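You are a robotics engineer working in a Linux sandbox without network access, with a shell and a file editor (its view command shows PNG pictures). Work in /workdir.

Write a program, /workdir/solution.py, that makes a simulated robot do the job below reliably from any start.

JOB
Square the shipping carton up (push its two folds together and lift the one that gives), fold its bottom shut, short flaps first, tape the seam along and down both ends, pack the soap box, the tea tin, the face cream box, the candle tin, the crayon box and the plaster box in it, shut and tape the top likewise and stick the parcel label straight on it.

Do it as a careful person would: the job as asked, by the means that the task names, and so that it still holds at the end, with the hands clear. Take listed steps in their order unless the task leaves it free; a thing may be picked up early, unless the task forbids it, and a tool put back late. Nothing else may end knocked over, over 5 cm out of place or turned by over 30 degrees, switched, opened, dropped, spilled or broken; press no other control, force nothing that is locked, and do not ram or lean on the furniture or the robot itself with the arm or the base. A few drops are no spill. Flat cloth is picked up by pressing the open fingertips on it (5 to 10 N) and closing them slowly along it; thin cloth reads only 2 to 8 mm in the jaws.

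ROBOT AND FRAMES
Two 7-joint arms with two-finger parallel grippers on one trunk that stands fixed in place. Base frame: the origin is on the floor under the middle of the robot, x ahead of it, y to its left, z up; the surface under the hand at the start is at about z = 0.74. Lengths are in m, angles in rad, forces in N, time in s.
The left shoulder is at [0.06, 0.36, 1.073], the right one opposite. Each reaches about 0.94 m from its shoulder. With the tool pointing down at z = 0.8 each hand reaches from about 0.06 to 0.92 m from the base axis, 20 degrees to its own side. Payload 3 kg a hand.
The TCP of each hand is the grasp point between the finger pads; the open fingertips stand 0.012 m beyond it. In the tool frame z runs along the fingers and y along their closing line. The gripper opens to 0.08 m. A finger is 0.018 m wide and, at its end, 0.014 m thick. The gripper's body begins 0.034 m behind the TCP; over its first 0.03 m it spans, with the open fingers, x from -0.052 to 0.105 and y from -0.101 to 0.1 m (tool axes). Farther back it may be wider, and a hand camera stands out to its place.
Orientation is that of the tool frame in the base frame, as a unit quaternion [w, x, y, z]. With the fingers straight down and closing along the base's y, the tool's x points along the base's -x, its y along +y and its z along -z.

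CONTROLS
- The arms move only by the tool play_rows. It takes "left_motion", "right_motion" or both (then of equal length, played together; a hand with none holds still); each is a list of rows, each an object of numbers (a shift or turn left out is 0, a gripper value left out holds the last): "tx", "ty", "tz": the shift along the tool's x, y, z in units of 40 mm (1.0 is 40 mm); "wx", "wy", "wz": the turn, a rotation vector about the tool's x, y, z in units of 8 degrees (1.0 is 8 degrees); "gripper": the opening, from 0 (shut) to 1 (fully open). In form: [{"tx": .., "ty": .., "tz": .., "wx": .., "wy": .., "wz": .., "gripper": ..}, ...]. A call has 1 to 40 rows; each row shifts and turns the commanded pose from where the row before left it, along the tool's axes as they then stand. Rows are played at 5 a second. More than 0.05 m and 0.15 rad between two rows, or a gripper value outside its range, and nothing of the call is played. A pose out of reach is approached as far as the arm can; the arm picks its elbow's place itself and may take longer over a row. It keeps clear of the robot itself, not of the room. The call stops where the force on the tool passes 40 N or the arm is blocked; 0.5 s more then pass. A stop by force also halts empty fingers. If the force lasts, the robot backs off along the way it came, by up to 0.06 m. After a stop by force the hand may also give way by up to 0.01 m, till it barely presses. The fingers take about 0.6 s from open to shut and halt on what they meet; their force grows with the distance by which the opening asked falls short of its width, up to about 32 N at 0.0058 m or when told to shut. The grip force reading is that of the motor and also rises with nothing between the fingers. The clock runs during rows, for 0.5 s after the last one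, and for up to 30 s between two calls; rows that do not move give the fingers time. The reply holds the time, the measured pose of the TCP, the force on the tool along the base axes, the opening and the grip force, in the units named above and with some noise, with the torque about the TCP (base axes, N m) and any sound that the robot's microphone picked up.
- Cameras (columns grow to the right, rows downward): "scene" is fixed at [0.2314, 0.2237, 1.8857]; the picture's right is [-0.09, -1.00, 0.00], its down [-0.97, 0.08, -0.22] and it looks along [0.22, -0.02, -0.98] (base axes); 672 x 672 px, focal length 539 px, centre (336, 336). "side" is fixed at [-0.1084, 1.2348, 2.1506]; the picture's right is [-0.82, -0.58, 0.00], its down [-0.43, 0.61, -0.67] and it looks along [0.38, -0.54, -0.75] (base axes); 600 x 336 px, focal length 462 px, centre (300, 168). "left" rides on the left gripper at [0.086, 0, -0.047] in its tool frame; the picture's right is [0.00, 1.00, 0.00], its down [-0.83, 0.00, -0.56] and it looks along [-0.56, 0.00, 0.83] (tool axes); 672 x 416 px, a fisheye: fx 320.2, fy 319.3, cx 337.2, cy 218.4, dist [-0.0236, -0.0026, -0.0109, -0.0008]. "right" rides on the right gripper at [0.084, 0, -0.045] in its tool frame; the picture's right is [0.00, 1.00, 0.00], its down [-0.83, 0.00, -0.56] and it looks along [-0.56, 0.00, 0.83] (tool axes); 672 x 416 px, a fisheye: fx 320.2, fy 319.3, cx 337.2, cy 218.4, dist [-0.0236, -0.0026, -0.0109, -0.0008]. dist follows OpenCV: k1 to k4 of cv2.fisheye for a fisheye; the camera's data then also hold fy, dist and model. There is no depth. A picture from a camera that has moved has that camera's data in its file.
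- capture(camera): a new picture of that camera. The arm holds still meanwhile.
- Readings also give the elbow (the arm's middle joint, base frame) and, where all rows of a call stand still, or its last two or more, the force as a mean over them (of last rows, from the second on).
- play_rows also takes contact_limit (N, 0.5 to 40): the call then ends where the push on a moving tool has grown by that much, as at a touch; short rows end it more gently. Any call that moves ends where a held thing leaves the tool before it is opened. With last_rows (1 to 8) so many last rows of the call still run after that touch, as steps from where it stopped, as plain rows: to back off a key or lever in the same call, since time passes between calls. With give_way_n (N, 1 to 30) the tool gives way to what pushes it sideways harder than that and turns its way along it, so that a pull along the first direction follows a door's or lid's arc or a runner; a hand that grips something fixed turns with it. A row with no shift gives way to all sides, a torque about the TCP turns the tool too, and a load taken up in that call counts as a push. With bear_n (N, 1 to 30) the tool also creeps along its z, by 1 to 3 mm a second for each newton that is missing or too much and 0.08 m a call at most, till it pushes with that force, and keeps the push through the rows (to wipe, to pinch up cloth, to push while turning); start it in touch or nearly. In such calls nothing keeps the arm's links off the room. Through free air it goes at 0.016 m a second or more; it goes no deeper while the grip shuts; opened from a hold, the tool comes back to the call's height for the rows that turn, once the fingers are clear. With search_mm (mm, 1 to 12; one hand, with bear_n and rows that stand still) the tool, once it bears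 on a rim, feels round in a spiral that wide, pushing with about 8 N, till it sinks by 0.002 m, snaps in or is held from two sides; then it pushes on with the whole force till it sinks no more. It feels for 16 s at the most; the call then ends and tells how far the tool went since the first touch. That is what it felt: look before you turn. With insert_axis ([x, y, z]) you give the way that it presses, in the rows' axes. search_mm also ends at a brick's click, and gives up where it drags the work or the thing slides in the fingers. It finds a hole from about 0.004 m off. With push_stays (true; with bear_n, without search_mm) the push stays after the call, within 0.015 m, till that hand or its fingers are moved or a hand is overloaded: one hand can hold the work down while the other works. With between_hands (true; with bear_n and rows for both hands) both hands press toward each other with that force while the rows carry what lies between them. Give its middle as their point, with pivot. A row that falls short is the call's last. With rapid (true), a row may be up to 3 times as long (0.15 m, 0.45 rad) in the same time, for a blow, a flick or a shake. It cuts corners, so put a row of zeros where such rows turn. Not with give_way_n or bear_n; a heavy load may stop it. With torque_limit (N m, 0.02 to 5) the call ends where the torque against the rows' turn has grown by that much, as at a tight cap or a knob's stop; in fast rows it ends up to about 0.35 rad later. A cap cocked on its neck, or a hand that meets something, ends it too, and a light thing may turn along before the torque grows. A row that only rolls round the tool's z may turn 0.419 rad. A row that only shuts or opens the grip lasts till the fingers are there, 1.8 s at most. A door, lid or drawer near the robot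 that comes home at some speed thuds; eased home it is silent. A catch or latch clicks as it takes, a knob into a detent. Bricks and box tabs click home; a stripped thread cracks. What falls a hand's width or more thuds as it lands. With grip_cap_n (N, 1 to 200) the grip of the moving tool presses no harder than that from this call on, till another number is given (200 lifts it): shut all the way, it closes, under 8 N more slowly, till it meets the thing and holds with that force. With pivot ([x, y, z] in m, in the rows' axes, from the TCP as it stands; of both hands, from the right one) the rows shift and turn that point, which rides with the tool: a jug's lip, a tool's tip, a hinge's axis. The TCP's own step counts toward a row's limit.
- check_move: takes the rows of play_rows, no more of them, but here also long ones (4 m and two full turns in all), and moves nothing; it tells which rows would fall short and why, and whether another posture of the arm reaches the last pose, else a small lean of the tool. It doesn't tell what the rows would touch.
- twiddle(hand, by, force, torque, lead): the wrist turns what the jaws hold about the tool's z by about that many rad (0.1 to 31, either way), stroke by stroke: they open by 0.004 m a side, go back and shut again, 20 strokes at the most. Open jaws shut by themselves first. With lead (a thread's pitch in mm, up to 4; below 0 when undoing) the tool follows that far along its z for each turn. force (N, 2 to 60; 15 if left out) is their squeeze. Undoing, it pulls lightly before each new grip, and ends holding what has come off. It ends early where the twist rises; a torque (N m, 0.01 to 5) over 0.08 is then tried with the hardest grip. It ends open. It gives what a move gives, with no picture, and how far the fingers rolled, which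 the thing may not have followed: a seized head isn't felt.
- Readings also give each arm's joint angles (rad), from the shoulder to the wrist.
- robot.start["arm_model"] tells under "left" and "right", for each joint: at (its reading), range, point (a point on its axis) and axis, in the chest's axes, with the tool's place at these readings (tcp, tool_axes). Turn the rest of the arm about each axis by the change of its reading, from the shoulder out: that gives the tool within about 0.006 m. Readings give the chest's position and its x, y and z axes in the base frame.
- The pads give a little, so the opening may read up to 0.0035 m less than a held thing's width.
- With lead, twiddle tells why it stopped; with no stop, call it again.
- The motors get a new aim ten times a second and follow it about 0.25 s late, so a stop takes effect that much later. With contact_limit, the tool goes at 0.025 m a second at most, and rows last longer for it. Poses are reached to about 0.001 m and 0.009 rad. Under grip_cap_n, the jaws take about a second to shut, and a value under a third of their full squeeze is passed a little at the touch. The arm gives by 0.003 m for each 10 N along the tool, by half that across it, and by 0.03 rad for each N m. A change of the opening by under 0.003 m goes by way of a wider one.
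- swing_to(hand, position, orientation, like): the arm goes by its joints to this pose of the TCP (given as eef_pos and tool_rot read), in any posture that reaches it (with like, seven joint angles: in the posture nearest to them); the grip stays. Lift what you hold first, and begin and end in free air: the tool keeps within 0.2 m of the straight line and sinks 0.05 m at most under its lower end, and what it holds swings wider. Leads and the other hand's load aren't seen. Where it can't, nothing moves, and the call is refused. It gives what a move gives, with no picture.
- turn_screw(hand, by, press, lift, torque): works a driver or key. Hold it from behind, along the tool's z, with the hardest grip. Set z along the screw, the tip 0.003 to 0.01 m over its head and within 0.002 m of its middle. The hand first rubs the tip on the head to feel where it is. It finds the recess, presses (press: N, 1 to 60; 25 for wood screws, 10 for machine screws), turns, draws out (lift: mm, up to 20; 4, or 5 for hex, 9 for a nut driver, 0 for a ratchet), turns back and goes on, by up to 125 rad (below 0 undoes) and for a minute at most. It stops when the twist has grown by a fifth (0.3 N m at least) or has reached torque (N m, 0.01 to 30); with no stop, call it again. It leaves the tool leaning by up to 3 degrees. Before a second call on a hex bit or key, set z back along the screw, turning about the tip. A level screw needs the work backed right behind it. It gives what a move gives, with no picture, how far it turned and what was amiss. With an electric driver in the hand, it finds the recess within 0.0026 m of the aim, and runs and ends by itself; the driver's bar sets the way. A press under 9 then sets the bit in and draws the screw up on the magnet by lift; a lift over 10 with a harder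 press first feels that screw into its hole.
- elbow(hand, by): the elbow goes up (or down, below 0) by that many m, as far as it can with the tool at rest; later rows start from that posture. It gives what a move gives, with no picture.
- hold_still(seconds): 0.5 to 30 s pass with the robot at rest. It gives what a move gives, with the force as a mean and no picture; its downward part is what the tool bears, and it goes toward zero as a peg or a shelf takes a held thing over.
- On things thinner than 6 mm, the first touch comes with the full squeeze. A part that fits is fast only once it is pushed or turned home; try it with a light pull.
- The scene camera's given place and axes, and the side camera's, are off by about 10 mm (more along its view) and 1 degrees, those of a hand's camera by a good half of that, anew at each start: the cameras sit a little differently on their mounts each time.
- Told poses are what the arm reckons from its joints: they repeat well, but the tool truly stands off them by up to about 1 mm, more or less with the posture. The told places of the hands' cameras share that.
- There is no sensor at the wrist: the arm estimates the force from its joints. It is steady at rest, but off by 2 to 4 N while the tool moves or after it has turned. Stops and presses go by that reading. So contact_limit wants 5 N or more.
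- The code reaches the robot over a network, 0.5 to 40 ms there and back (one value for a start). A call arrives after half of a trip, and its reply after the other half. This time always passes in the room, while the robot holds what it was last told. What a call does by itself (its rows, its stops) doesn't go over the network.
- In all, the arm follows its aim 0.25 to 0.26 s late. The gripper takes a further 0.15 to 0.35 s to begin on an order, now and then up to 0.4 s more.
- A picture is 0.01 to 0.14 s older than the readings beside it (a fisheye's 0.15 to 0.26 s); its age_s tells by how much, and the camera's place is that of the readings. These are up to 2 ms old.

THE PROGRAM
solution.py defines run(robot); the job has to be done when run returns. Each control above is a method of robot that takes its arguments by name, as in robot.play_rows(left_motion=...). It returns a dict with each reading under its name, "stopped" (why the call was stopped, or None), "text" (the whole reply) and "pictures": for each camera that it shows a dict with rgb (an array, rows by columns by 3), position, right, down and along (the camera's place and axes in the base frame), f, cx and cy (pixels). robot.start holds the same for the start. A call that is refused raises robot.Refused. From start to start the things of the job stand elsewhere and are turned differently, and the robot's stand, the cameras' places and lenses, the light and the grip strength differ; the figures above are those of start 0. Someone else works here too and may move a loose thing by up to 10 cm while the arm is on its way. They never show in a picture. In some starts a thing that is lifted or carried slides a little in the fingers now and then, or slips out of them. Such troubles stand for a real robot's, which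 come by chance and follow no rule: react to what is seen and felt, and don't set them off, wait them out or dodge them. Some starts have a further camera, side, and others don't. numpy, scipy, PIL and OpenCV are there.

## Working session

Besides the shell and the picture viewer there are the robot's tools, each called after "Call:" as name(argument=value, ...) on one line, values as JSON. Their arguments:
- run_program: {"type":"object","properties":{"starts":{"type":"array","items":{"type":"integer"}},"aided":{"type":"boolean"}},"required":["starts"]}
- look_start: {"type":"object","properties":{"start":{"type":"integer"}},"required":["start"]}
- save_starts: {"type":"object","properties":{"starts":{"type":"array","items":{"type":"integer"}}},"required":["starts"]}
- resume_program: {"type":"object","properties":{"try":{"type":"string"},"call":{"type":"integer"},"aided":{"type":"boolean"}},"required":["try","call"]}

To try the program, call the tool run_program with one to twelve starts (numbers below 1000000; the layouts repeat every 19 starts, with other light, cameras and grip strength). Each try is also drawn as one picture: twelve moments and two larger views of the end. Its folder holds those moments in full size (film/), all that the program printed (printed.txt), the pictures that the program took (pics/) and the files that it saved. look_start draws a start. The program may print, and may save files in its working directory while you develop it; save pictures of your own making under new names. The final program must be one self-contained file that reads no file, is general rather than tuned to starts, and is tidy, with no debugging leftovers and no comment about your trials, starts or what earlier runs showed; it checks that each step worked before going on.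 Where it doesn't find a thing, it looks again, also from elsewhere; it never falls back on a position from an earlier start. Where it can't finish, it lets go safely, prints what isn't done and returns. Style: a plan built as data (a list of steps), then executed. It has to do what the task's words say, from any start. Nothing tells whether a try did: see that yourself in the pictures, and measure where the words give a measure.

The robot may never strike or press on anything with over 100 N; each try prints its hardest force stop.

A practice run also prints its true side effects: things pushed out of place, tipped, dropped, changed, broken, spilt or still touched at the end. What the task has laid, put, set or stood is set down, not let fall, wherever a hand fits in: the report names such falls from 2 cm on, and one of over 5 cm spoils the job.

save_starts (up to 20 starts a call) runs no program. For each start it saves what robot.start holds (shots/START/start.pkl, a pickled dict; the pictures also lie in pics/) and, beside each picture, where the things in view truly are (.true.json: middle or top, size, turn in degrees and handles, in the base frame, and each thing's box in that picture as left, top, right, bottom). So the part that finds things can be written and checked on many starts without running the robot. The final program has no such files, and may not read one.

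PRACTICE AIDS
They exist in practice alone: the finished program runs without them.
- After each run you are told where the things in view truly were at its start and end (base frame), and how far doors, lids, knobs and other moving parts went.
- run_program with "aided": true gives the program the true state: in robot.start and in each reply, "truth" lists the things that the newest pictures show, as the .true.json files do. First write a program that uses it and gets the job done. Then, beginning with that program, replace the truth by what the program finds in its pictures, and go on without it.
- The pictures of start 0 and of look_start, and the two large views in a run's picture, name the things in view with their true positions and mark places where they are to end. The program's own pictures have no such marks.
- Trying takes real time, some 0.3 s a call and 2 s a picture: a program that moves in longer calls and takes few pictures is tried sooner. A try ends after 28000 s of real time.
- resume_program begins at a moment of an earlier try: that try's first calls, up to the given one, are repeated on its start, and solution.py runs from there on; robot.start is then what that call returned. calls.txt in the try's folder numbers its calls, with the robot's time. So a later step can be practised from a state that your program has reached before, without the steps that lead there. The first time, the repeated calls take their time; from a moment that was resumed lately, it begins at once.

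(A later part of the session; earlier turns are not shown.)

Call:
run_program(starts=[50,51,52,53], aided=true)

```text
start 50: the program ran to its end; ended at 728 s after 423 calls; force stops 0; side effects: none; picture: runs/068_start50/film.png
truly, at the start (base frame, m): shipping carton middle [0.573, 0.151, 0.742], turned -93.0 degrees; soap box middle [0.839, 0.377, 0.758], turned 170.0 degrees; shipping carton inside top [0.529, 0.153, 0.828], turned -93.0 degrees; tea tin middle [0.741, 0.399, 0.765], turned -173.0 degrees; face cream box middle [0.644, 0.421, 0.765], turned 163.0 degrees; candle tin middle [0.858, 0.461, 0.761], turned 132.0 degrees; crayon box middle [0.76, 0.483, 0.754], turned 165.0 degrees; plaster box middle [0.663, 0.505, 0.757], turned 171.0 degrees; parcel label middle [0.641, -0.369, 0.815], turned -101.0 degrees; shipping carton back top flap middle [0.657, -0.024, 0.752], turned to 0.0 degrees (shut 90.0, open 0.0); shipping carton left bottom flap middle [0.486, 0.191, 0.749], turned to 0.0 degrees (shut 90.0, open 0.0); shipping carton back wall middle [0.563, -0.019, 0.752], turned to 178.0 degrees (shut 90.0, open 0.0); blue tape gun middle [0.586, -0.202, 0.769], turned -9.0 degrees; shipping carton front bottom flap middle [0.48, 0.156, 0.742], turned to 0.0 degrees (shut 90.0, open 0.0); shipping carton left wall middle [0.575, 0.186, 0.749], turned to 2.0 degrees (shut 90.0, open 0.0); shipping carton back bottom flap middle [0.47, -0.014, 0.752], turned to 0.0 degrees (shut 90.0, open 0.0)
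truly, at the end (base frame, m): shipping carton middle [0.5, 0.188, 0.876], turned -179.0 degrees; soap box middle [0.839, 0.377, 0.758], turned 170.0 degrees; shipping carton inside top [0.501, 0.101, 0.921], turned -179.0 degrees; tea tin middle [0.741, 0.399, 0.765], turned -173.0 degrees; face cream box middle [0.644, 0.421, 0.765], turned 163.0 degrees; candle tin middle [0.858, 0.461, 0.761], turned 132.0 degrees; crayon box middle [0.76, 0.483, 0.754], turned 165.0 degrees; plaster box middle [0.663, 0.505, 0.757], turned 171.0 degrees; parcel label middle [0.641, -0.369, 0.815], turned -101.0 degrees; shipping carton left bottom flap middle [0.58, 0.103, 0.923], turned to 89.9 degrees (shut 90.0, open 0.0); shipping carton left wall middle [0.623, 0.104, 0.876], turned to 89.9 degrees (shut 90.0, open 0.0); shipping carton front bottom flap middle [0.501, 0.145, 0.927], turned to 90.1 degrees (shut 90.0, open 0.0); shipping carton right bottom flap middle [0.423, 0.1, 0.923], turned to 89.9 degrees (shut 90.0, open 0.0); shipping carton back bottom flap middle [0.502, 0.058, 0.927], turned to 90.2 degrees (shut 90.0, open 0.0); shipping carton right wall middle [0.38, 0.099, 0.876], turned to 89.9 degrees (shut 90.0, open 0.0); shipping carton back wall middle [0.503, 0.014, 0.876], turned to 90.1 degrees (shut 90.0, open 0.0)
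truly, parts that move: shipping carton back top flap turns from 90 (shut) to 0 (open) degrees: 0 at the start, 0 to 1.5 on the way, 1.4 at the end; shipping carton left bottom flap turns from 90 (shut) to 0 (open) degrees: 0 at the start, 0 to 124.4 on the way, 89.9 at the end; shipping carton back wall turns from 90 (shut) to 0 (open) degrees: 178 at the start, 45 to 178 on the way, 90.1 at the end; shipping carton front bottom flap turns from 90 (shut) to 0 (open) degrees: 0 at the start, -1.1 to 90.3 on the way, 90.1 at the end; shipping carton left wall turns from 90 (shut) to 0 (open) degrees: 2 at the start, 2 to 135 on the way, 89.9 at the end; shipping carton back bottom flap turns from 90 (shut) to 0 (open) degrees: 0 at the start, -1.3 to 90.3 on the way, 90.2 at the end; shipping carton front top flap turns from 90 (shut) to 0 (open) degrees: 0 at the start, 0 to 0.5 on the way, 0.5 at the end; shipping carton left top flap turns from 90 (shut) to 0 (open) degrees: 0 at the start, 0 to 0 on the way, 0 at the end
trouble 8 #114 once:2605>drop_gun:2600 the tape gun does not lie in its place
trouble 7 #174 see_seam:1919 a long flap is still open
trouble 9 #208 once:2605>drop_gun:2600 the tape gun does not lie in its place
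trouble 7 #362 see_seam:1919 a long flap is still open
flaws [] left 0

start 51: the program ran to its end; ended at 524 s after 313 calls; force stops 1, the hardest at 40 N; side effects: none; picture: runs/068_start51/film.png
truly, at the start (base frame, m): soap box middle [0.805, 0.63, 0.758], turned -57.0 degrees; shipping carton inside top [0.538, 0.21, 0.828], turned -90.0 degrees; tea tin middle [0.855, 0.544, 0.765], turned -40.0 degrees; face cream box middle [0.905, 0.457, 0.765], turned -64.0 degrees; candle tin middle [0.731, 0.587, 0.761], turned -95.0 degrees; crayon box middle [0.781, 0.5, 0.754], turned -62.0 degrees; plaster box middle [0.831, 0.414, 0.757], turned -56.0 degrees; parcel label middle [0.632, -0.33, 0.815], turned -90.0 degrees; shipping carton back bottom flap middle [0.489, 0.04, 0.752], turned to 0.0 degrees (shut 90.0, open 0.0); shipping carton back wall middle [0.583, 0.04, 0.752], turned to 178.0 degrees (shut 90.0, open 0.0); shipping carton front bottom flap middle [0.489, 0.21, 0.742], turned to 0.0 degrees (shut 90.0, open 0.0); shipping carton back top flap middle [0.677, 0.04, 0.752], turned to 0.0 degrees (shut 90.0, open 0.0); shipping carton left bottom flap middle [0.493, 0.245, 0.749], turned to 0.0 degrees (shut 90.0, open 0.0); shipping carton left wall middle [0.583, 0.245, 0.749], turned to 2.0 degrees (shut 90.0, open 0.0); blue tape gun middle [0.598, -0.175, 0.769], turned 0.0 degrees; shipping carton front top flap middle [0.677, 0.21, 0.742], turned to 0.0 degrees (shut 90.0, open 0.0)
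truly, at the end (base frame, m): shipping carton middle [0.536, 0.144, 0.876], turned 177.0 degrees; soap box middle [0.805, 0.63, 0.758], turned -57.0 degrees; shipping carton inside top [0.531, 0.058, 0.921], turned 177.0 degrees; tea tin middle [0.855, 0.544, 0.765], turned -40.0 degrees; face cream box middle [0.905, 0.457, 0.765], turned -64.0 degrees; candle tin middle [0.731, 0.587, 0.761], turned -95.0 degrees; crayon box middle [0.781, 0.5, 0.754], turned -62.0 degrees; plaster box middle [0.831, 0.414, 0.757], turned -56.0 degrees; parcel label middle [0.632, -0.33, 0.815], turned -90.0 degrees; shipping carton left bottom flap middle [0.607, 0.055, 0.923], turned to 89.7 degrees (shut 90.0, open 0.0); shipping carton left wall middle [0.65, 0.051, 0.876], turned to 87.7 degrees (shut 90.0, open 0.0); shipping carton front bottom flap middle [0.533, 0.101, 0.927], turned to 89.6 degrees (shut 90.0, open 0.0); shipping carton right bottom flap middle [0.449, 0.061, 0.923], turned to 89.7 degrees (shut 90.0, open 0.0); shipping carton back bottom flap middle [0.522, 0.015, 0.927], turned to 89.9 degrees (shut 90.0, open 0.0); shipping carton right wall middle [0.406, 0.064, 0.876], turned to 87.7 degrees (shut 90.0, open 0.0); shipping carton back wall middle [0.52, -0.029, 0.876], turned to 92.3 degrees (shut 90.0, open 0.0)
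truly, parts that move: shipping carton back bottom flap turns from 90 (shut) to 0 (open) degrees: 0 at the start, -1 to 90.3 on the way, 89.9 at the end; shipping carton back wall turns from 90 (shut) to 0 (open) degrees: 178 at the start, 45 to 178 on the way, 92.3 at the end; shipping carton front bottom flap turns from 90 (shut) to 0 (open) degrees: 0 at the start, -1.3 to 90.3 on the way, 89.6 at the end; shipping carton back top flap turns from 90 (shut) to 0 (open) degrees: 0 at the start, -1 to 0 on the way, -0.4 at the end; shipping carton left bottom flap turns from 90 (shut) to 0 (open) degrees: 0 at the start, 0 to 123.6 on the way, 89.7 at the end; shipping carton left wall turns from 90 (shut) to 0 (open) degrees: 2 at the start, 2 to 135 on the way, 87.7 at the end; shipping carton front top flap turns from 90 (shut) to 0 (open) degrees: 0 at the start, 0 to 1.6 on the way, 1.3 at the end; shipping carton left top flap turns from 90 (shut) to 0 (open) degrees: 0 at the start, 0 to 0 on the way, 0 at the end
trouble 9 #143 once:2605>drop_gun:2596 stopped (right hand): the force on the tool passed its limit at 40 N (
trouble 13 #191 return_gun:2142>see_gun:1944 the tape gun does not lie in its place
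flaws [] left 0

start 52: the program ran to its end; ended at 1168 s after 724 calls; force stops 1, the hardest at 40 N; side effects: tape gun on the floor; picture: runs/068_start52/film.png
truly, at the start (base frame, m): shipping carton middle [0.533, 0.26, 0.742], turned -90.0 degrees; soap box middle [0.626, 0.625, 0.758], turned -125.0 degrees; shipping carton inside top [0.488, 0.26, 0.828], turned -90.0 degrees; tea tin middle [0.565, 0.546, 0.765], turned -108.0 degrees; face cream box middle [0.504, 0.467, 0.765], turned -132.0 degrees; candle tin middle [0.558, 0.677, 0.761], turned -163.0 degrees; crayon box middle [0.497, 0.598, 0.754], turned -130.0 degrees; plaster box middle [0.436, 0.519, 0.757], turned -124.0 degrees; parcel label middle [0.582, -0.28, 0.815], turned -90.0 degrees; shipping carton back bottom flap middle [0.439, 0.09, 0.752], turned to 0.0 degrees (shut 90.0, open 0.0); shipping carton back wall middle [0.533, 0.09, 0.752], turned to 178.0 degrees (shut 90.0, open 0.0); shipping carton front bottom flap middle [0.439, 0.26, 0.742], turned to 0.0 degrees (shut 90.0, open 0.0); blue tape gun middle [0.548, -0.125, 0.769], turned 0.0 degrees; shipping carton back top flap middle [0.627, 0.09, 0.752], turned to 0.0 degrees (shut 90.0, open 0.0); shipping carton left bottom flap middle [0.443, 0.295, 0.749], turned to 0.0 degrees (shut 90.0, open 0.0); shipping carton left wall middle [0.533, 0.295, 0.749], turned to 2.0 degrees (shut 90.0, open 0.0)
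truly, at the end (base frame, m): shipping carton middle [0.464, 0.205, 0.876], turned -176.0 degrees; soap box middle [0.626, 0.625, 0.758], turned -125.0 degrees; shipping carton inside top [0.471, 0.118, 0.921], turned -176.0 degrees; tea tin middle [0.565, 0.546, 0.765], turned -108.0 degrees; face cream box middle [0.504, 0.467, 0.765], turned -132.0 degrees; candle tin middle [0.558, 0.677, 0.761], turned -163.0 degrees; crayon box middle [0.497, 0.598, 0.754], turned -130.0 degrees; plaster box middle [0.436, 0.519, 0.757], turned -124.0 degrees; parcel label middle [0.582, -0.28, 0.815], turned -90.0 degrees; shipping carton back bottom flap middle [0.475, 0.066, 0.953], turned to 52.7 degrees (shut 90.0, open 0.0); shipping carton back wall middle [0.477, 0.032, 0.876], turned to 90.1 degrees (shut 90.0, open 0.0); shipping carton front bottom flap middle [0.467, 0.171, 0.953], turned to 52.6 degrees (shut 90.0, open 0.0); shipping carton left bottom flap middle [0.549, 0.124, 0.925], turned to 87.5 degrees (shut 90.0, open 0.0); shipping carton right bottom flap middle [0.392, 0.112, 0.925], turned to 87.5 degrees (shut 90.0, open 0.0); shipping carton back top flap middle [0.477, 0.032, 0.783], turned to 0.2 degrees (shut 90.0, open 0.0); shipping carton left wall middle [0.592, 0.127, 0.876], turned to 89.9 degrees (shut 90.0, open 0.0)
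truly, parts that move: shipping carton back bottom flap turns from 90 (shut) to 0 (open) degrees: 0 at the start, -1.1 to 90.3 on the way, 52.7 at the end; shipping carton back wall turns from 90 (shut) to 0 (open) degrees: 178 at the start, 45 to 178 on the way, 90.1 at the end; shipping carton front bottom flap turns from 90 (shut) to 0 (open) degrees: 0 at the start, -1.5 to 90.3 on the way, 52.6 at the end; shipping carton back top flap turns from 90 (shut) to 0 (open) degrees: 0 at the start, -1.2 to 1.5 on the way, 0.2 at the end; shipping carton left bottom flap turns from 90 (shut) to 0 (open) degrees: 0 at the start, 0 to 126.1 on the way, 87.5 at the end; shipping carton left wall turns from 90 (shut) to 0 (open) degrees: 2 at the start, 2 to 135 on the way, 89.9 at the end; shipping carton left top flap turns from 90 (shut) to 0 (open) degrees: 0 at the start, 0 to 0 on the way, -0 at the end; shipping carton front top flap turns from 90 (shut) to 0 (open) degrees: 0 at the start, 0 to 1.6 on the way, 0.8 at the end
trouble 8 #138 once:2605>drop_gun:2600 the tape gun does not lie in its place
trouble 7 #337 see_seam:1919 a long flap is still open
trouble 9 #383 once:2605>drop_gun:2600 the tape gun does not lie in its place
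flaws [] left 8

start 53: the program ran to its end; ended at 824 s after 520 calls; force stops 3, the hardest at 40 N; side effects: parcel back bottom is still touched; parcel front bottom is still touched; picture: runs/068_start53/film.png
truly, at the start (base frame, m): shipping carton middle [0.521, 0.142, 0.742], turned -74.0 degrees; soap box middle [0.526, 0.513, 0.758], turned -15.0 degrees; shipping carton inside top [0.478, 0.13, 0.828], turned -74.0 degrees; tea tin middle [0.621, 0.482, 0.765], turned 2.0 degrees; face cream box middle [0.715, 0.45, 0.765], turned -22.0 degrees; candle tin middle [0.499, 0.432, 0.761], turned -53.0 degrees; crayon box middle [0.593, 0.4, 0.754], turned -20.0 degrees; plaster box middle [0.688, 0.369, 0.757], turned -14.0 degrees; parcel label middle [0.532, -0.429, 0.815], turned -83.0 degrees; shipping carton back bottom flap middle [0.476, -0.047, 0.752], turned to 0.0 degrees (shut 90.0, open 0.0); picking tray middle [0.607, 0.441, 0.747], turned -18.0 degrees; shipping carton back wall middle [0.566, -0.022, 0.752], turned to 178.0 degrees (shut 90.0, open 0.0); shipping carton front bottom flap middle [0.431, 0.117, 0.742], turned to 0.0 degrees (shut 90.0, open 0.0); shipping carton left bottom flap middle [0.425, 0.151, 0.749], turned to 0.0 degrees (shut 90.0, open 0.0); shipping carton left top flap middle [0.598, 0.2, 0.749], turned to 0.0 degrees (shut 90.0, open 0.0); shipping carton left wall middle [0.512, 0.176, 0.749], turned to 2.0 degrees (shut 90.0, open 0.0)
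truly, at the end (base frame, m): shipping carton middle [0.371, 0.213, 0.876], turned -165.0 degrees; soap box middle [0.526, 0.513, 0.758], turned -15.0 degrees; shipping carton inside top [0.393, 0.13, 0.921], turned -165.0 degrees; tea tin middle [0.621, 0.482, 0.765], turned 2.0 degrees; face cream box middle [0.715, 0.45, 0.765], turned -22.0 degrees; candle tin middle [0.499, 0.432, 0.761], turned -53.0 degrees; crayon box middle [0.593, 0.4, 0.754], turned -20.0 degrees; plaster box middle [0.688, 0.369, 0.757], turned -14.0 degrees; parcel label middle [0.532, -0.429, 0.815], turned -83.0 degrees; shipping carton right bottom flap middle [0.317, 0.109, 0.923], turned to 90.0 degrees (shut 90.0, open 0.0); shipping carton front bottom flap middle [0.382, 0.172, 0.927], turned to 90.3 degrees (shut 90.0, open 0.0); shipping carton back bottom flap middle [0.404, 0.087, 0.927], turned to 90.3 degrees (shut 90.0, open 0.0); shipping carton right wall middle [0.275, 0.098, 0.876], turned to 89.6 degrees (shut 90.0, open 0.0); shipping carton back wall middle [0.415, 0.045, 0.876], turned to 90.4 degrees (shut 90.0, open 0.0); shipping carton left bottom flap middle [0.469, 0.15, 0.923], turned to 90.0 degrees (shut 90.0, open 0.0); shipping carton right top flap middle [0.275, 0.098, 0.786], turned to -0.0 degrees (shut 90.0, open 0.0)
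truly, parts that move: shipping carton back bottom flap turns from 90 (shut) to 0 (open) degrees: 0 at the start, -1.3 to 90.3 on the way, 90.3 at the end; shipping carton back wall turns from 90 (shut) to 0 (open) degrees: 178 at the start, 45 to 178 on the way, 90.4 at the end; shipping carton front bottom flap turns from 90 (shut) to 0 (open) degrees: 0 at the start, -2.1 to 90.3 on the way, 90.3 at the end; shipping carton left bottom flap turns from 90 (shut) to 0 (open) degrees: 0 at the start, 0 to 124.1 on the way, 90 at the end; shipping carton left top flap turns from 90 (shut) to 0 (open) degrees: 0 at the start, 0 to 0 on the way, 0 at the end; shipping carton left wall turns from 90 (shut) to 0 (open) degrees: 2 at the start, 2 to 134.9 on the way, 89.6 at the end; shipping carton back top flap turns from 90 (shut) to 0 (open) degrees: 0 at the start, 0 to 1.4 on the way, 1.4 at the end; shipping carton right bottom flap turns from 90 (shut) to 0 (open) degrees: -0 at the start, -0 to 128.9 on the way, 90 at the end
trouble 2 #46 square:1745>go:480 stopped in row 9 (right hand): the force on the tool passed its limit 
trouble 8 #134 once:2605>drop_gun:2600 the tape gun does not lie in its place
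trouble 7 #494 see_seam:1919 a long flap is still open
CRASH ction(job, *step.arguments)
    ~~~~~~~~~~~^^^^^^^^^^^^^^^^^^^^^^
  File "solution.py", line 2587, in action
    try: step.action(job, *a)
         ~~~~~~~~~~~^^^^^^^^^
  File "solution.py", line 2606, in once
    if job.gun_lost: 1 / 0
                     ~~^~~
ZeroDivisionError: division by zero
```

```bash
cd /workdir; for s in 50 51 52 53; do echo "-- $s"; awk '/^== 8/{k=1} k' runs/068_start$s/log.txt | grep -E "^==|FALLEN|^GUN|STOP|bluet=|TAPE" | sed -e 's/\([^0-9]\)0\.\([0-9]\)/\1.\2/g; s/  */ /g; s/ t=[0-9.]*//; s/stopped in row.*hand)://; s/^\(== [0-9]*\).*call/\1/; s/the force on the tool//' | cut -c1-120; done
```

```text
-- 50
== 8 100, cpu 48, 10:15)
GUN (.491,-.206,-8) err [ 1. -1.] 1
GUN (.498,-.092,-25)
 #118 play8 L(.434,.230,1.137) F(0,1,-1) o60.1 | bluet=498,-89,769,-27,0 
FALLEN (.498,-.089,-27) [-0. 0. 1. .77] err [ 2. 1. -1.] [15. 2. -0.] [.5]
FALLEN (.498,-.089,-27) [-0. 0. 1. .77] err [ 2. -1. 7.] [16. 6. 1.] [.54]
 #159 play13 R(.464,-.074,1.089) F(0,1,-4) o22.0 M.0 | C=501,188,876,-179,90 bluet=455,-69,1033,-26,83 
 #160 play6 R(.679,-.233,1.080) F(-0,1,-1) o22.0 M.1 | bluet=679,-233,1018,-8,77 
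 #161 play28 R(.453,-.200,.790) F(-0,2,1) o22.0 M.0 | bluet=505,-207,769,-9,0 
 #162 play1 R(.453,-.199,.778) F(2,-1,1) o22.0 M-.1 | bluet=505,-207,764,-9,5 STOP   changed by as much as was asked; th
 #163 play1 R(.453,-.199,.777) F(1,-1,-2) o47.1 | bluet=503,-207,769,-8,0 
GUN (.503,-.207,-8) err [ 0. -0.] 0
== 7 171, cpu 71, 10:20)
== 6 181, cpu 75, 10:20)
== 7 191, cpu 75, 10:22)
== 8 194, cpu 76, 10:22)
== 9 194, cpu 76, 10:22)
GUN (.504,-.207,-8) err [ 1. -0.] 0
GUN False
FALLEN (.645,-.037,-90) [-.85 -.13 .51 1.15] err [ 290. 219. -218.] [-95. 30. -75.] [.38]
 #236 play8 R(.694,-.012,1.002) F(0,-1,-0) o54.9 | bluet=805,40,761,-127,176 
FALLEN (.805,.040,-127) [ .07 -.02 -1. .76] err [ 4. -1. 1.] [25. 1. 1.] [.39]
 #249 play2 R(.717,-.055,.811) F(-0,0,-0) o.0 | STOP   changed by as much as was asked; the commanded pose now l
 #253 play1 R(.717,-.055,.811) F(-1,-2,6) o.0 | bluet=806,41,764,-127,177 
 #254 play4 R(.686,-.063,.810) F(1,1,5) o.0 | bluet=786,35,769,-128,180 
 #257 play4 R(.654,-.071,.810) F(3,1,6) o.0 | bluet=757,28,770,-128,180 
 #260 play4 R(.622,-.080,.810) F(1,-0,17) o.0 | bluet=727,18,770,-129,180 
 #261 play2 R(.620,-.081,.864) F(1,-0,1) o.0 | bluet=726,18,761,-129,176 
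FALLEN (.726,.018,-129) [ .07 -.02 -1. .76] err [ 3. -1. -8.] [ 1. -1. 2.] [.35]
FALLEN (.726,.018,-129) [ .07 -.02 -1. .76] err [ 4. -1. 0.] [3. 2. 1.] [.37]
 #296 play2 R(.635,-.074,.812) F(0,1,0) o.0 | STOP   changed by as much as was asked; the commanded pose now l
 #299 play1 R(.635,-.075,.811) F(-3,-2,8) o.0 | bluet=728,19,764,-129,177 
 #301 play5 R(.611,-.116,.810) F(0,4,6) o.0 | bluet=706,-22,769,-129,180 
 #304 play5 R(.587,-.158,.810) F(2,2,14) o.0 | bluet=682,-63,771,-129,179 
 #306 play2 R(.586,-.160,.810) F(-5,-0,19) o.0 | bluet=680,-65,768,-129,180 
 #307 play5 R(.562,-.201,.810) F(3,5,17) o.0 | bluet=657,-106,771,-129,179 
 #308 play2 R(.560,-.204,.862) F(1,-1,-2) o.0 | bluet=654,-109,769,-129,180 
FALLEN (.654,-.109,-129) [-0. 0. -1. .77] err [ 4. -2. 2.] [8. 5. 1.] [.41]
FALLEN (.654,-.109,-129) [-0. 0. -1. .77] err [ 4. -2. 1.] [10. 5. 1.] [.41]
 #346 play1 R(.679,-.083,.765) F(0,0,1) o22.0 M.2 | bluet=655,-109,771,-130,170 
 #347 play13 R(.679,-.083,1.075) F(1,0,-4) o22.0 M-.0 | bluet=677,-85,1031,21,90 
 #348 play8 R(.679,-.233,1.081) F(-0,1,-3) o22.0 M.3 | bluet=684,-234,1031,-10,80 
 #349 play28 R(.452,-.201,.791) F(-1,1,0) o22.0 M.0 | bluet=498,-208,777,-8,2 
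 #350 play1 R(.451,-.201,.771) F(-1,-1,3) o22.0 M-.2 | bluet=498,-208,763,-8,6 
 #351 play1 R(.451,-.201,.771) F(-0,-1,-1) o47.1 | bluet=495,-208,769,-8,0 
GUN (.496,-.208,-8) err [ 1. -0.] 0
== 7 359, cpu 136, 10:41)
== 6 369, cpu 140, 10:42)
== 7 378, cpu 140, 10:43)
== 8 381, cpu 141, 10:43)
== 9 381, cpu 141, 10:43)
== 10 381, cpu 141, 10:43)
GUN (.496,-.209,-8) err [ 1. -1.] 0
== 11 388, cpu 141, 10:44)
== 12 393, cpu 149, 10:45)
== 13 408, cpu 149, 10:46)
 #411 play1 R(.533,-.216,.756) F(0,0,2) o45.0 | bluet=501,-211,769,-8,0 
GUN (.502,-.211,-8) err [ 1. -0.] 0
== 14 415, cpu 149, 10:47)
TAPE [] 0000122233333344 999999999999 8987888888710000
-- 51
== 8 124, cpu 74, 10:17)
GUN (.503,-.191,0) err [-1. 1.] 0
GUN (.513,-.125,-6)
== 9 138, cpu 76, 10:18)
 #139 play2 R(.583,-.133,.924) F(0,0,0) o45.0 | bluet=514,-123,769,-7,0 
GUN (.513,-.123,-7) err [-1. 0.] 0
 #143 swin R(.573,-.140,.890) F(0,-1,0) o45.0 | bbf=88 fbf=87 STOP stopped (right hand):  passed its limit at 40 N (the 
== 7 146, cpu 77, 10:18)
== 8 149, cpu 78, 10:19)
== 9 149, cpu 78, 10:19)
== 10 149, cpu 78, 10:19)
GUN (.513,-.122,-7) err [-1. 1.] 0
== 11 158, cpu 78, 10:19)
== 12 166, cpu 79, 10:20)
== 13 184, cpu 80, 10:24)
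 #186 play3 R(.545,-.126,.765) F(-1,-1,-1) o22.0 M-.2 | bluet@r=26,-1,-4,17,-3 STOP   changed by as much as was asked; t
 #187 play1 R(.545,-.126,.764) F(-0,0,0) o45.0 | bluet=519,-123,769,-7,0 
GUN (.518,-.122,-7) err [-1. 1.] 0
FALLEN (.519,-.123,-7) [-0. 0. 1. .77] err [-2. 0. 10.] [-11. 1. -0.] [.43]
FALLEN (.519,-.123,-7) [-0. 0. 1. .77] err [-2. 0. 9.] [-1. 2. 0.] [.47]
 #230 play2 R(.643,-.125,.810) F(-1,0,0) o.0 | STOP   changed by as much as was asked; the commanded pose now l
 #235 play2 R(.628,-.133,.810) F(2,-0,9) o.0 | bluet=504,-131,769,-7,0 
 #238 play2 R(.611,-.144,.810) F(4,2,10) o.0 | bluet=488,-141,769,-7,0 
 #241 play2 R(.595,-.153,.810) F(2,4,15) o.0 | bluet=471,-150,769,-7,0 
 #242 play2 R(.592,-.155,.862) F(0,-1,0) o.0 | bluet=467,-152,769,-7,0 
FALLEN (.467,-.152,-7) [-0. 0. 1. .77] err [-1. 1. 8.] [-14. -0. -1.] [.45]
FALLEN (.467,-.152,-7) [-0. 0. 1. .77] err [-2. 1. 7.] [ 1. 2. -0.] [.49]
 #277 play13 R(.427,-.145,1.088) F(-1,2,-6) o22.0 M-.1 | bluet=417,-144,1029,-27,89 
 #278 play1 R(.427,-.145,1.128) F(0,1,-5) o22.0 M.0 | bluet=417,-144,1069,-19,89 
 #279 swin R(.693,-.190,1.119) F(1,1,-4) o22.0 M.4 | bluet=693,-190,1058,-2,82 
 #280 play1 R(.693,-.190,1.079) F(1,2,-6) o22.0 M.1 | bluet=692,-190,1017,-4,84 
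 #281 play28 R(.463,-.191,.790) F(0,0,-1) o22.0 M.1 | bluet=517,-191,770,0,0 
 #282 play1 R(.463,-.190,.777) F(1,-1,2) o22.0 M.0 | bluet=517,-191,765,0,4 STOP   changed by as much as was asked; the 
 #283 play1 R(.463,-.190,.776) F(0,0,-0) o47.2 | bluet=515,-191,769,0,0 
GUN (.514,-.190,1) err [-1. 1.] 1
== 13 301, cpu 115, 10:37)
GUN (.515,-.190,1) err [-0. 1.] 1
== 14 305, cpu 115, 10:37)
TAPE [] 0000234444444456 999999999998 7888877777730000
-- 52
== 8 117, cpu 58, 10:16)
GUN (.454,-.141,0) err [0. 1.] 0
GUN False
 #143 play3 R(.524,-.140,1.147) F(-2,-0,0) o55.1 | STOP  the arm was blocked (upper arm on something outside); the comma
FALLEN (.569,-.033,-52) [-.61 .03 .79 1.07] err [ 177. -49. -253.] [121. 83. 42.] [.29]
 #184 play11 R(.560,-.096,1.001) F(-1,2,-0) o64.9 | bluet=524,-46,761,17,176 
FALLEN (.524,-.046,17) [ .07 -.02 -1. .76] err [2. 1. 1.] [-6. -1. -0.] [.34]
 #192 play2 R(.650,-.020,.811) F(1,-0,2) o.0 | STOP   changed by as much as was asked; the commanded pose now l
 #195 play2 R(.651,-.020,.810) F(3,1,6) o.0 | bluet=525,-46,765,17,178 
 #198 play4 R(.628,-.041,.810) F(2,3,10) o.0 | C=453,195,876,175,90 bluet=502,-66,767,17,179 
 #201 play4 R(.606,-.065,.810) F(4,6,15) o.0 | C=448,186,876,169,90 bluet=479,-90,767,17,179 
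 #204 play4 R(.583,-.087,.810) F(5,4,18) o.0 | C=444,178,876,163,90 bluet=457,-113,767,17,179 
 #205 play2 R(.579,-.091,.859) F(-0,-0,-1) o.0 | bluet=451,-116,761,17,176 
FALLEN (.451,-.116,17) [ .07 -.02 -1. .76] err [2. 3. 5.] [-17. 0. 0.] [.28]
FALLEN (.451,-.116,17) [ .07 -.02 -1. .76] err [ 1. -1. -6.] [-13. -3. -0.] [.29]
 #249 play21 R(.429,-.111,.910) F(2,1,-2) o47.3 | C=453,216,876,163,90 STOP   passed its limit at 40 N (the readings are
FALLEN (.451,-.116,17) [ .07 -.02 -1. .76] err [ 2. -1. -7.] [-15. -3. 0.] [.29]
FALLEN (.451,-.116,17) [ .07 -.02 -1. .76] err [-0. -1. -7.] [-13. -4. -0.] [.33]
 #308 play1 R(.414,-.142,.768) F(1,0,-1) o46.9 | bluet=464,-142,769,1,0 
GUN (.464,-.141,1) err [-0. 1.] 0
== 7 334, cpu 141, 10:39)
== 6 345, cpu 145, 10:40)
== 7 356, cpu 146, 10:41)
== 8 359, cpu 147, 10:41)
== 9 359, cpu 147, 10:41)
GUN (.464,-.142,1) err [0. 0.] 0
 #372 play1 R(.494,-.141,.789) F(-3,-4,2) o44.9 | bluet=454,-141,769,1,0 
GUN False
FALLEN (.595,-.013,-70) [-.71 .02 .7 1.12] err [ 222. 140. -284.] [-140. -24. -61.] [.32]
 #424 play2 R(.671,.024,1.004) F(-1,1,0) o55.1 | bluet=718,78,761,-64,176 
FALLEN (.718,.078,-64) [ .07 -.02 -1. .76] err [ 2. 0. -9.] [ 6. -1. 0.] [.35]
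 #438 play2 R(.763,-.041,.811) F(0,-2,2) o.0 | STOP   changed by as much as was asked; the commanded pose now l
 #443 play4 R(.754,-.071,.810) F(1,1,7) o.0 | bluet=711,51,769,-64,180 
 #446 play4 R(.746,-.103,.810) F(1,3,11) o.0 | bluet=706,20,769,-65,180 
 #449 play4 R(.738,-.134,.810) F(2,5,13) o.0 | bluet=698,-11,769,-65,180 
 #450 play2 R(.735,-.137,.860) F(2,2,-1) o.0 | bluet=696,-12,761,-65,176 
FALLEN (.696,-.012,-65) [ .07 -.02 -1. .76] err [-1. 2. -4.] [35. 1. 2.] [.33]
FALLEN (.696,-.012,-65) [ .07 -.02 -1. .76] err [-0. -3. 3.] [31. 4. 2.] [.35]
 #498 play2 R(.735,-.131,.811) F(0,-1,1) o.0 | STOP   changed by as much as was asked; the commanded pose now l
 #503 play2 R(.749,-.143,.810) F(-3,2,8) o.0 | bluet=710,-21,769,-65,180 
 #506 play2 R(.764,-.157,.810) F(-2,1,13) o.0 | bluet=725,-36,769,-65,180 
 #510 play2 R(.778,-.170,.810) F(-3,4,16) o.0 | bluet=739,-49,769,-65,180 
 #511 play2 R(.776,-.172,.859) F(1,-0,-1) o.0 | bluet=739,-48,761,-65,176 
FALLEN (.739,-.048,-65) [ .07 -.02 -1. .76] err [ 0. 1. -6.] [-2. -4. 0.] [.31]
FALLEN (.739,-.048,-65) [ .07 -.02 -1. .76] err [ 1. -4. 5.] [26. 3. 2.] [.33]
 #558 play2 R(.781,-.168,.811) F(1,-1,1) o.0 | STOP   changed by as much as was asked; the commanded pose now l
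 #562 play2 R(.763,-.157,.810) F(0,-3,6) o.0 | bluet=723,-36,768,-65,180 
 #565 play2 R(.747,-.147,.810) F(5,1,9) o.0 | bluet=708,-26,768,-65,180 
 #568 play2 R(.731,-.138,.811) F(4,-4,15) o.0 | bluet=692,-16,768,-65,179 
 #569 play2 R(.727,-.137,.863) F(-0,-2,-1) o.0 | bluet=689,-14,761,-65,176 
FALLEN (.689,-.014,-65) [ .07 -.02 -1. .76] err [ 1. 1. -4.] [28. -2. 1.] [.34]
FALLEN (.689,-.014,-65) [ .07 -.02 -1. .76] err [ 0. 0. -10.] [ 2. -2. 0.] [.38]
 #617 swin R(.520,-.105,1.573) F(3,4,2) o17.9 | C=464,205,876,-176,90 heard: thud STOP stopped (right hand): the held th
FALLEN False
FALLEN False
FALLEN False
FALLEN False
-- 53
== 8 115, cpu 53, 10:16)
GUN (.434,-.273,2) err [1. 1.] 1
 #123 play1 R(.464,-.273,.788) F(-0,-0,-0) o44.9 | bluet=423,-273,769,1,0 
GUN False
 #146 play5 L(.499,.499,1.139) F(2,0,-1) o60.0 R(.519,.049,1.140) F(1,1,0) o55.0 | bluet=556,154,772,-81,90 
FALLEN (.556,.154,-81) [ .36 -.93 0. .77] err [2. 5. 1.] [-173. -32. -4.] [.29]
FALLEN (.556,.154,-81) [ .36 -.93 0. .77] err [0. 7. 1.] [-173. -31. -4.] [.28]
 #189 play2 R(.582,.031,.859) F(-1,0,1) o.0 | STOP   changed by as much as was asked; the commanded pose now l
 #194 play4 R(.611,.015,.859) F(-2,3,10) o.0 | bluet=584,139,772,-81,90 
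 #197 play4 R(.613,.014,.859) F(1,-1,-0) o14.2 | STOP   passed its limit at 40 N (the readings are from after the
 #198 play1 R(.613,.014,.859) F(2,0,-1) o23.5 M.0 | bluet=588,137,772,-80,90 
FALLEN (.588,.137,-80) [ .36 -.93 -0. .77] err [1. 5. 1.] [-172. -30. -4.] [.31]
FALLEN (.588,.137,-80) [ .36 -.93 -0. .77] err [0. 6. 2.] [-172. -30. -4.] [.31]
 #245 play2 R(.618,.013,.864) F(1,0,3) o.0 | STOP   changed by as much as was asked; the commanded pose now l
 #247 play2 R(.618,.014,.862) F(-0,-3,3) o.0 | bluet=588,136,778,-80,90 
 #248 play1 R(.618,.014,.860) F(-1,1,2) o.0 | bluet=588,135,781,-80,90 
 #251 play5 R(.619,-.035,.858) F(1,2,5) o.0 | bluet=588,102,824,-80,90 
 #252 play1 R(.618,-.036,.859) F(-2,2,0) o.0 | bluet=587,105,816,-81,90 
 #253 play2 R(.619,-.036,.859) F(-2,-3,11) o.0 | bluet=587,108,811,-81,90 
 #254 play5 R(.618,-.086,.853) F(2,-3,1) o.0 | bluet=601,57,872,-83,90 
 #259 play5 R(.618,-.136,.848) F(0,2,-4) o.0 | bluet=602,80,853,-85,90 
 #260 play2 R(.618,-.136,.908) F(-0,-2,-4) o.0 | bluet=596,136,772,-85,90 
FALLEN (.596,.136,-85) [ .36 -.93 0. .77] err [-1. 7. 2.] [-172. -32. -5.] [.32]
FALLEN (.596,.136,-85) [ .36 -.93 0. .77] err [0. 6. 2.] [-172. -32. -4.] [.33]
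 #302 play2 R(.618,.010,.860) F(0,-1,2) o.0 | bluet=597,134,781,-85,90 STOP   changed by as much as was asked; the comma
 #303 play1 R(.618,.010,.864) F(-0,-2,2) o.0 | bluet=596,136,773,-85,90 
 #304 play2 R(.618,.010,.860) F(2,1,5) o.0 | bluet=597,134,781,-85,90 
 #308 play2 R(.636,.002,.863) F(-5,2,14) o.0 | bluet=604,130,796,-82,99 
 #311 play2 R(.656,-.010,.862) F(1,-1,18) o.0 | bluet=616,123,814,-81,108 
 #315 play2 R(.673,-.018,.858) F(3,2,13) o.0 | bluet=631,117,826,-82,117 
 #316 play2 R(.670,-.020,.908) F(-0,-0,-1) o.0 | bluet=613,148,772,-89,90 
FALLEN (.613,.148,-89) [ .36 -.93 0. .77] err [ 1. 14. 7.] [-163. -31. -7.] [.31]
FALLEN (.613,.148,-89) [ .36 -.93 0. .77] err [-1. 14. 7.] [-164. -27. -6.] [.32]
 #364 play2 R(.634,.021,.860) F(2,1,-0) o.0 | bluet=614,146,780,-89,90 STOP   changed by as much as was asked; the comma
 #365 play1 R(.634,.021,.864) F(2,-0,-2) o.0 | bluet=614,148,773,-89,90 
 #366 play2 R(.635,.021,.860) F(-1,-1,6) o.0 | bluet=614,146,780,-89,90 
 #367 play5 R(.621,-.027,.858) F(-1,1,1) o.0 | bluet=612,122,819,-92,90 
 #368 play1 R(.621,-.027,.861) F(-1,-1,1) o.0 | bluet=612,133,799,-92,90 
 #369 play2 R(.621,-.027,.856) F(-0,2,4) o.0 | bluet=613,139,787,-92,90 
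 #372 play5 R(.608,-.075,.852) F(-0,1,-2) o.0 | bluet=613,124,818,-93,90 
 #376 play2 R(.608,-.075,.843) F(-0,0,1) o.0 | bluet=613,122,821,-93,90 
 #378 play2 R(.609,-.076,.838) F(-1,2,-1) o.0 | bluet=613,120,824,-93,90 
 #379 play2 R(.609,-.075,.834) F(1,1,2) o.0 | bluet=613,119,827,-93,90 
 #380 play5 R(.595,-.123,.834) F(-0,-1,-0) o.0 | bluet=610,79,870,-93,90 
 #381 play2 R(.595,-.124,.894) F(-0,1,0) o.0 | bluet=610,76,872,-93,90 
FALLEN (.610,.074,-93) [-.43 -.9 0. .87] err [0. 1. 1.] [21. -4. -0.] [.28]
FALLEN (.610,.074,-93) [-.43 -.9 0. .87] err [4. 2. 2.] [23. -3. -1.] [.3]
FALLEN (.610,.074,-93) [-.43 -.9 0. .87] err [ 3. -4. -1.] [28. -3. 4.] [.27]
FALLEN (.610,.074,-93) [-.43 -.9 0. .87] err [21. 6. 3.] [-162. -2. -4.] [.29]
== 7 491, cpu 247, 10:48)
== 6 501, cpu 251, 10:48)
== 7 511, cpu 251, 10:48)
== 8 514, cpu 252, 10:49)
```

```bash
cd /workdir && ls && wc -l src/*.py && cp -r src bak/src_1105 && grep -n "def \|^class " src/h_job.py
```

```text
bak
build
dev
pics
runs
shots
solution.py
src
start0
   218 src/a_base.py
   473 src/b_arm.py
   292 src/c_view.py
   256 src/d_find.py
    27 src/e_room.py
    23 src/f_eyes.py
   190 src/g_poses.py
   942 src/h_job.py
  2421 total
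15:def hands_at(*poses):
19:def border_balls(corners):
23:class Job:
26:    def __init__(self, robot):
41:    def look_round(self, aside):
49:    def survey(self):
59:    def take_stock(self, views):
75:    def locate(self, name, find, near, *hands):
87:    def vantage(self, hand, target, bearings, slopes, distances):
93:    def expect(self, carton, *otherwise):
96:    def watch(self, hand, distance=0.36):
101:    def locate_carton(self, *hands):
106:    def see_carton(self):
110:    def see_flaps_again(self):
118:    def lift_clear(self, *hands):
123:    def let_go(self, *hands):
134:    def release(self, hand, opening):
139:    def recover(self, keeps):
153:    def astray(self, distance=0.03, angle=7):
160:    def free_spot(self, balls, near, yaws, inset, extra=lambda spot: 0):
173:    def work_spot(self):
181:        def cost(spot):
193:    def see_flat(self):
198:    def lay_out(self):
208:        def scraping(spot):
216:        def hands(*stations):
233:    def square(self):
237:        def arc(start, end):
272:    def tumble(self, start, end, half, first, last, rename=lambda carton: carton):
282:        def hands(*stations):
286:        def squeeze():
289:        def set_down(frame, angle, *by_way_of):
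294:        def carry_on():
312:    def tumbling_spot(self, half, *grips):
318:    def upturn(self):
327:    def draw_carton(self, goal):
342:    def bring(self):
356:    def turn_upright(self):
371:    def bend(self, flaps, angle, sway=0.0):
396:    def spread(self, flaps):
400:    def gather(self, flaps, angle):
404:    def fold_short(self, angle):
408:    def fold_long(self):
436:    def see_seam(self):
446:    def slide_gun(self, goal):
457:    def see_gun(self):
468:    def seek_gun(self):
486:    def cramp(self, tools, opening):
491:    def drag_gun(self, gun):
497:        def cost(by):
519:    def rescue_gun(self):
523:        def cost(way):
542:        def lay_over():
555:    def take_gun(self):
560:        def cramped(gun):
581:    def lower_gun(self):
590:    def unhook_gun(self, handle, twist):
602:    def start_tape(self):
617:    def run_tape(self):
625:        def roll(track, **options):
654:    def return_gun(self):
669:    def check_tape(self, part):
685:    def grips(self, item):
694:    def best_grip(self, item):
704:    def see_item(self, item):
710:    def seek_item(self, item):
722:    def pick(self, item):
727:        def lower(jaws=None):
743:    def inside(self, item, *stations):
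746:    def stow(self, item):
768:    def push_home(self, item):
780:    def lies_inside(self, item):
784:    def pack(self, item):
799:    def label_place(self):
802:    def see_label(self, *hands, raised=0.0):
807:    def take_label(self):
827:    def lower_label(self, place):
833:    def offer_label(self):
843:    def lay_label(self):
854:    def press_label(self):
866:    def check_label(self):
879:def shutting(part, depth):
913:def execute(job, plan, at=0):
934:def run(robot):
```

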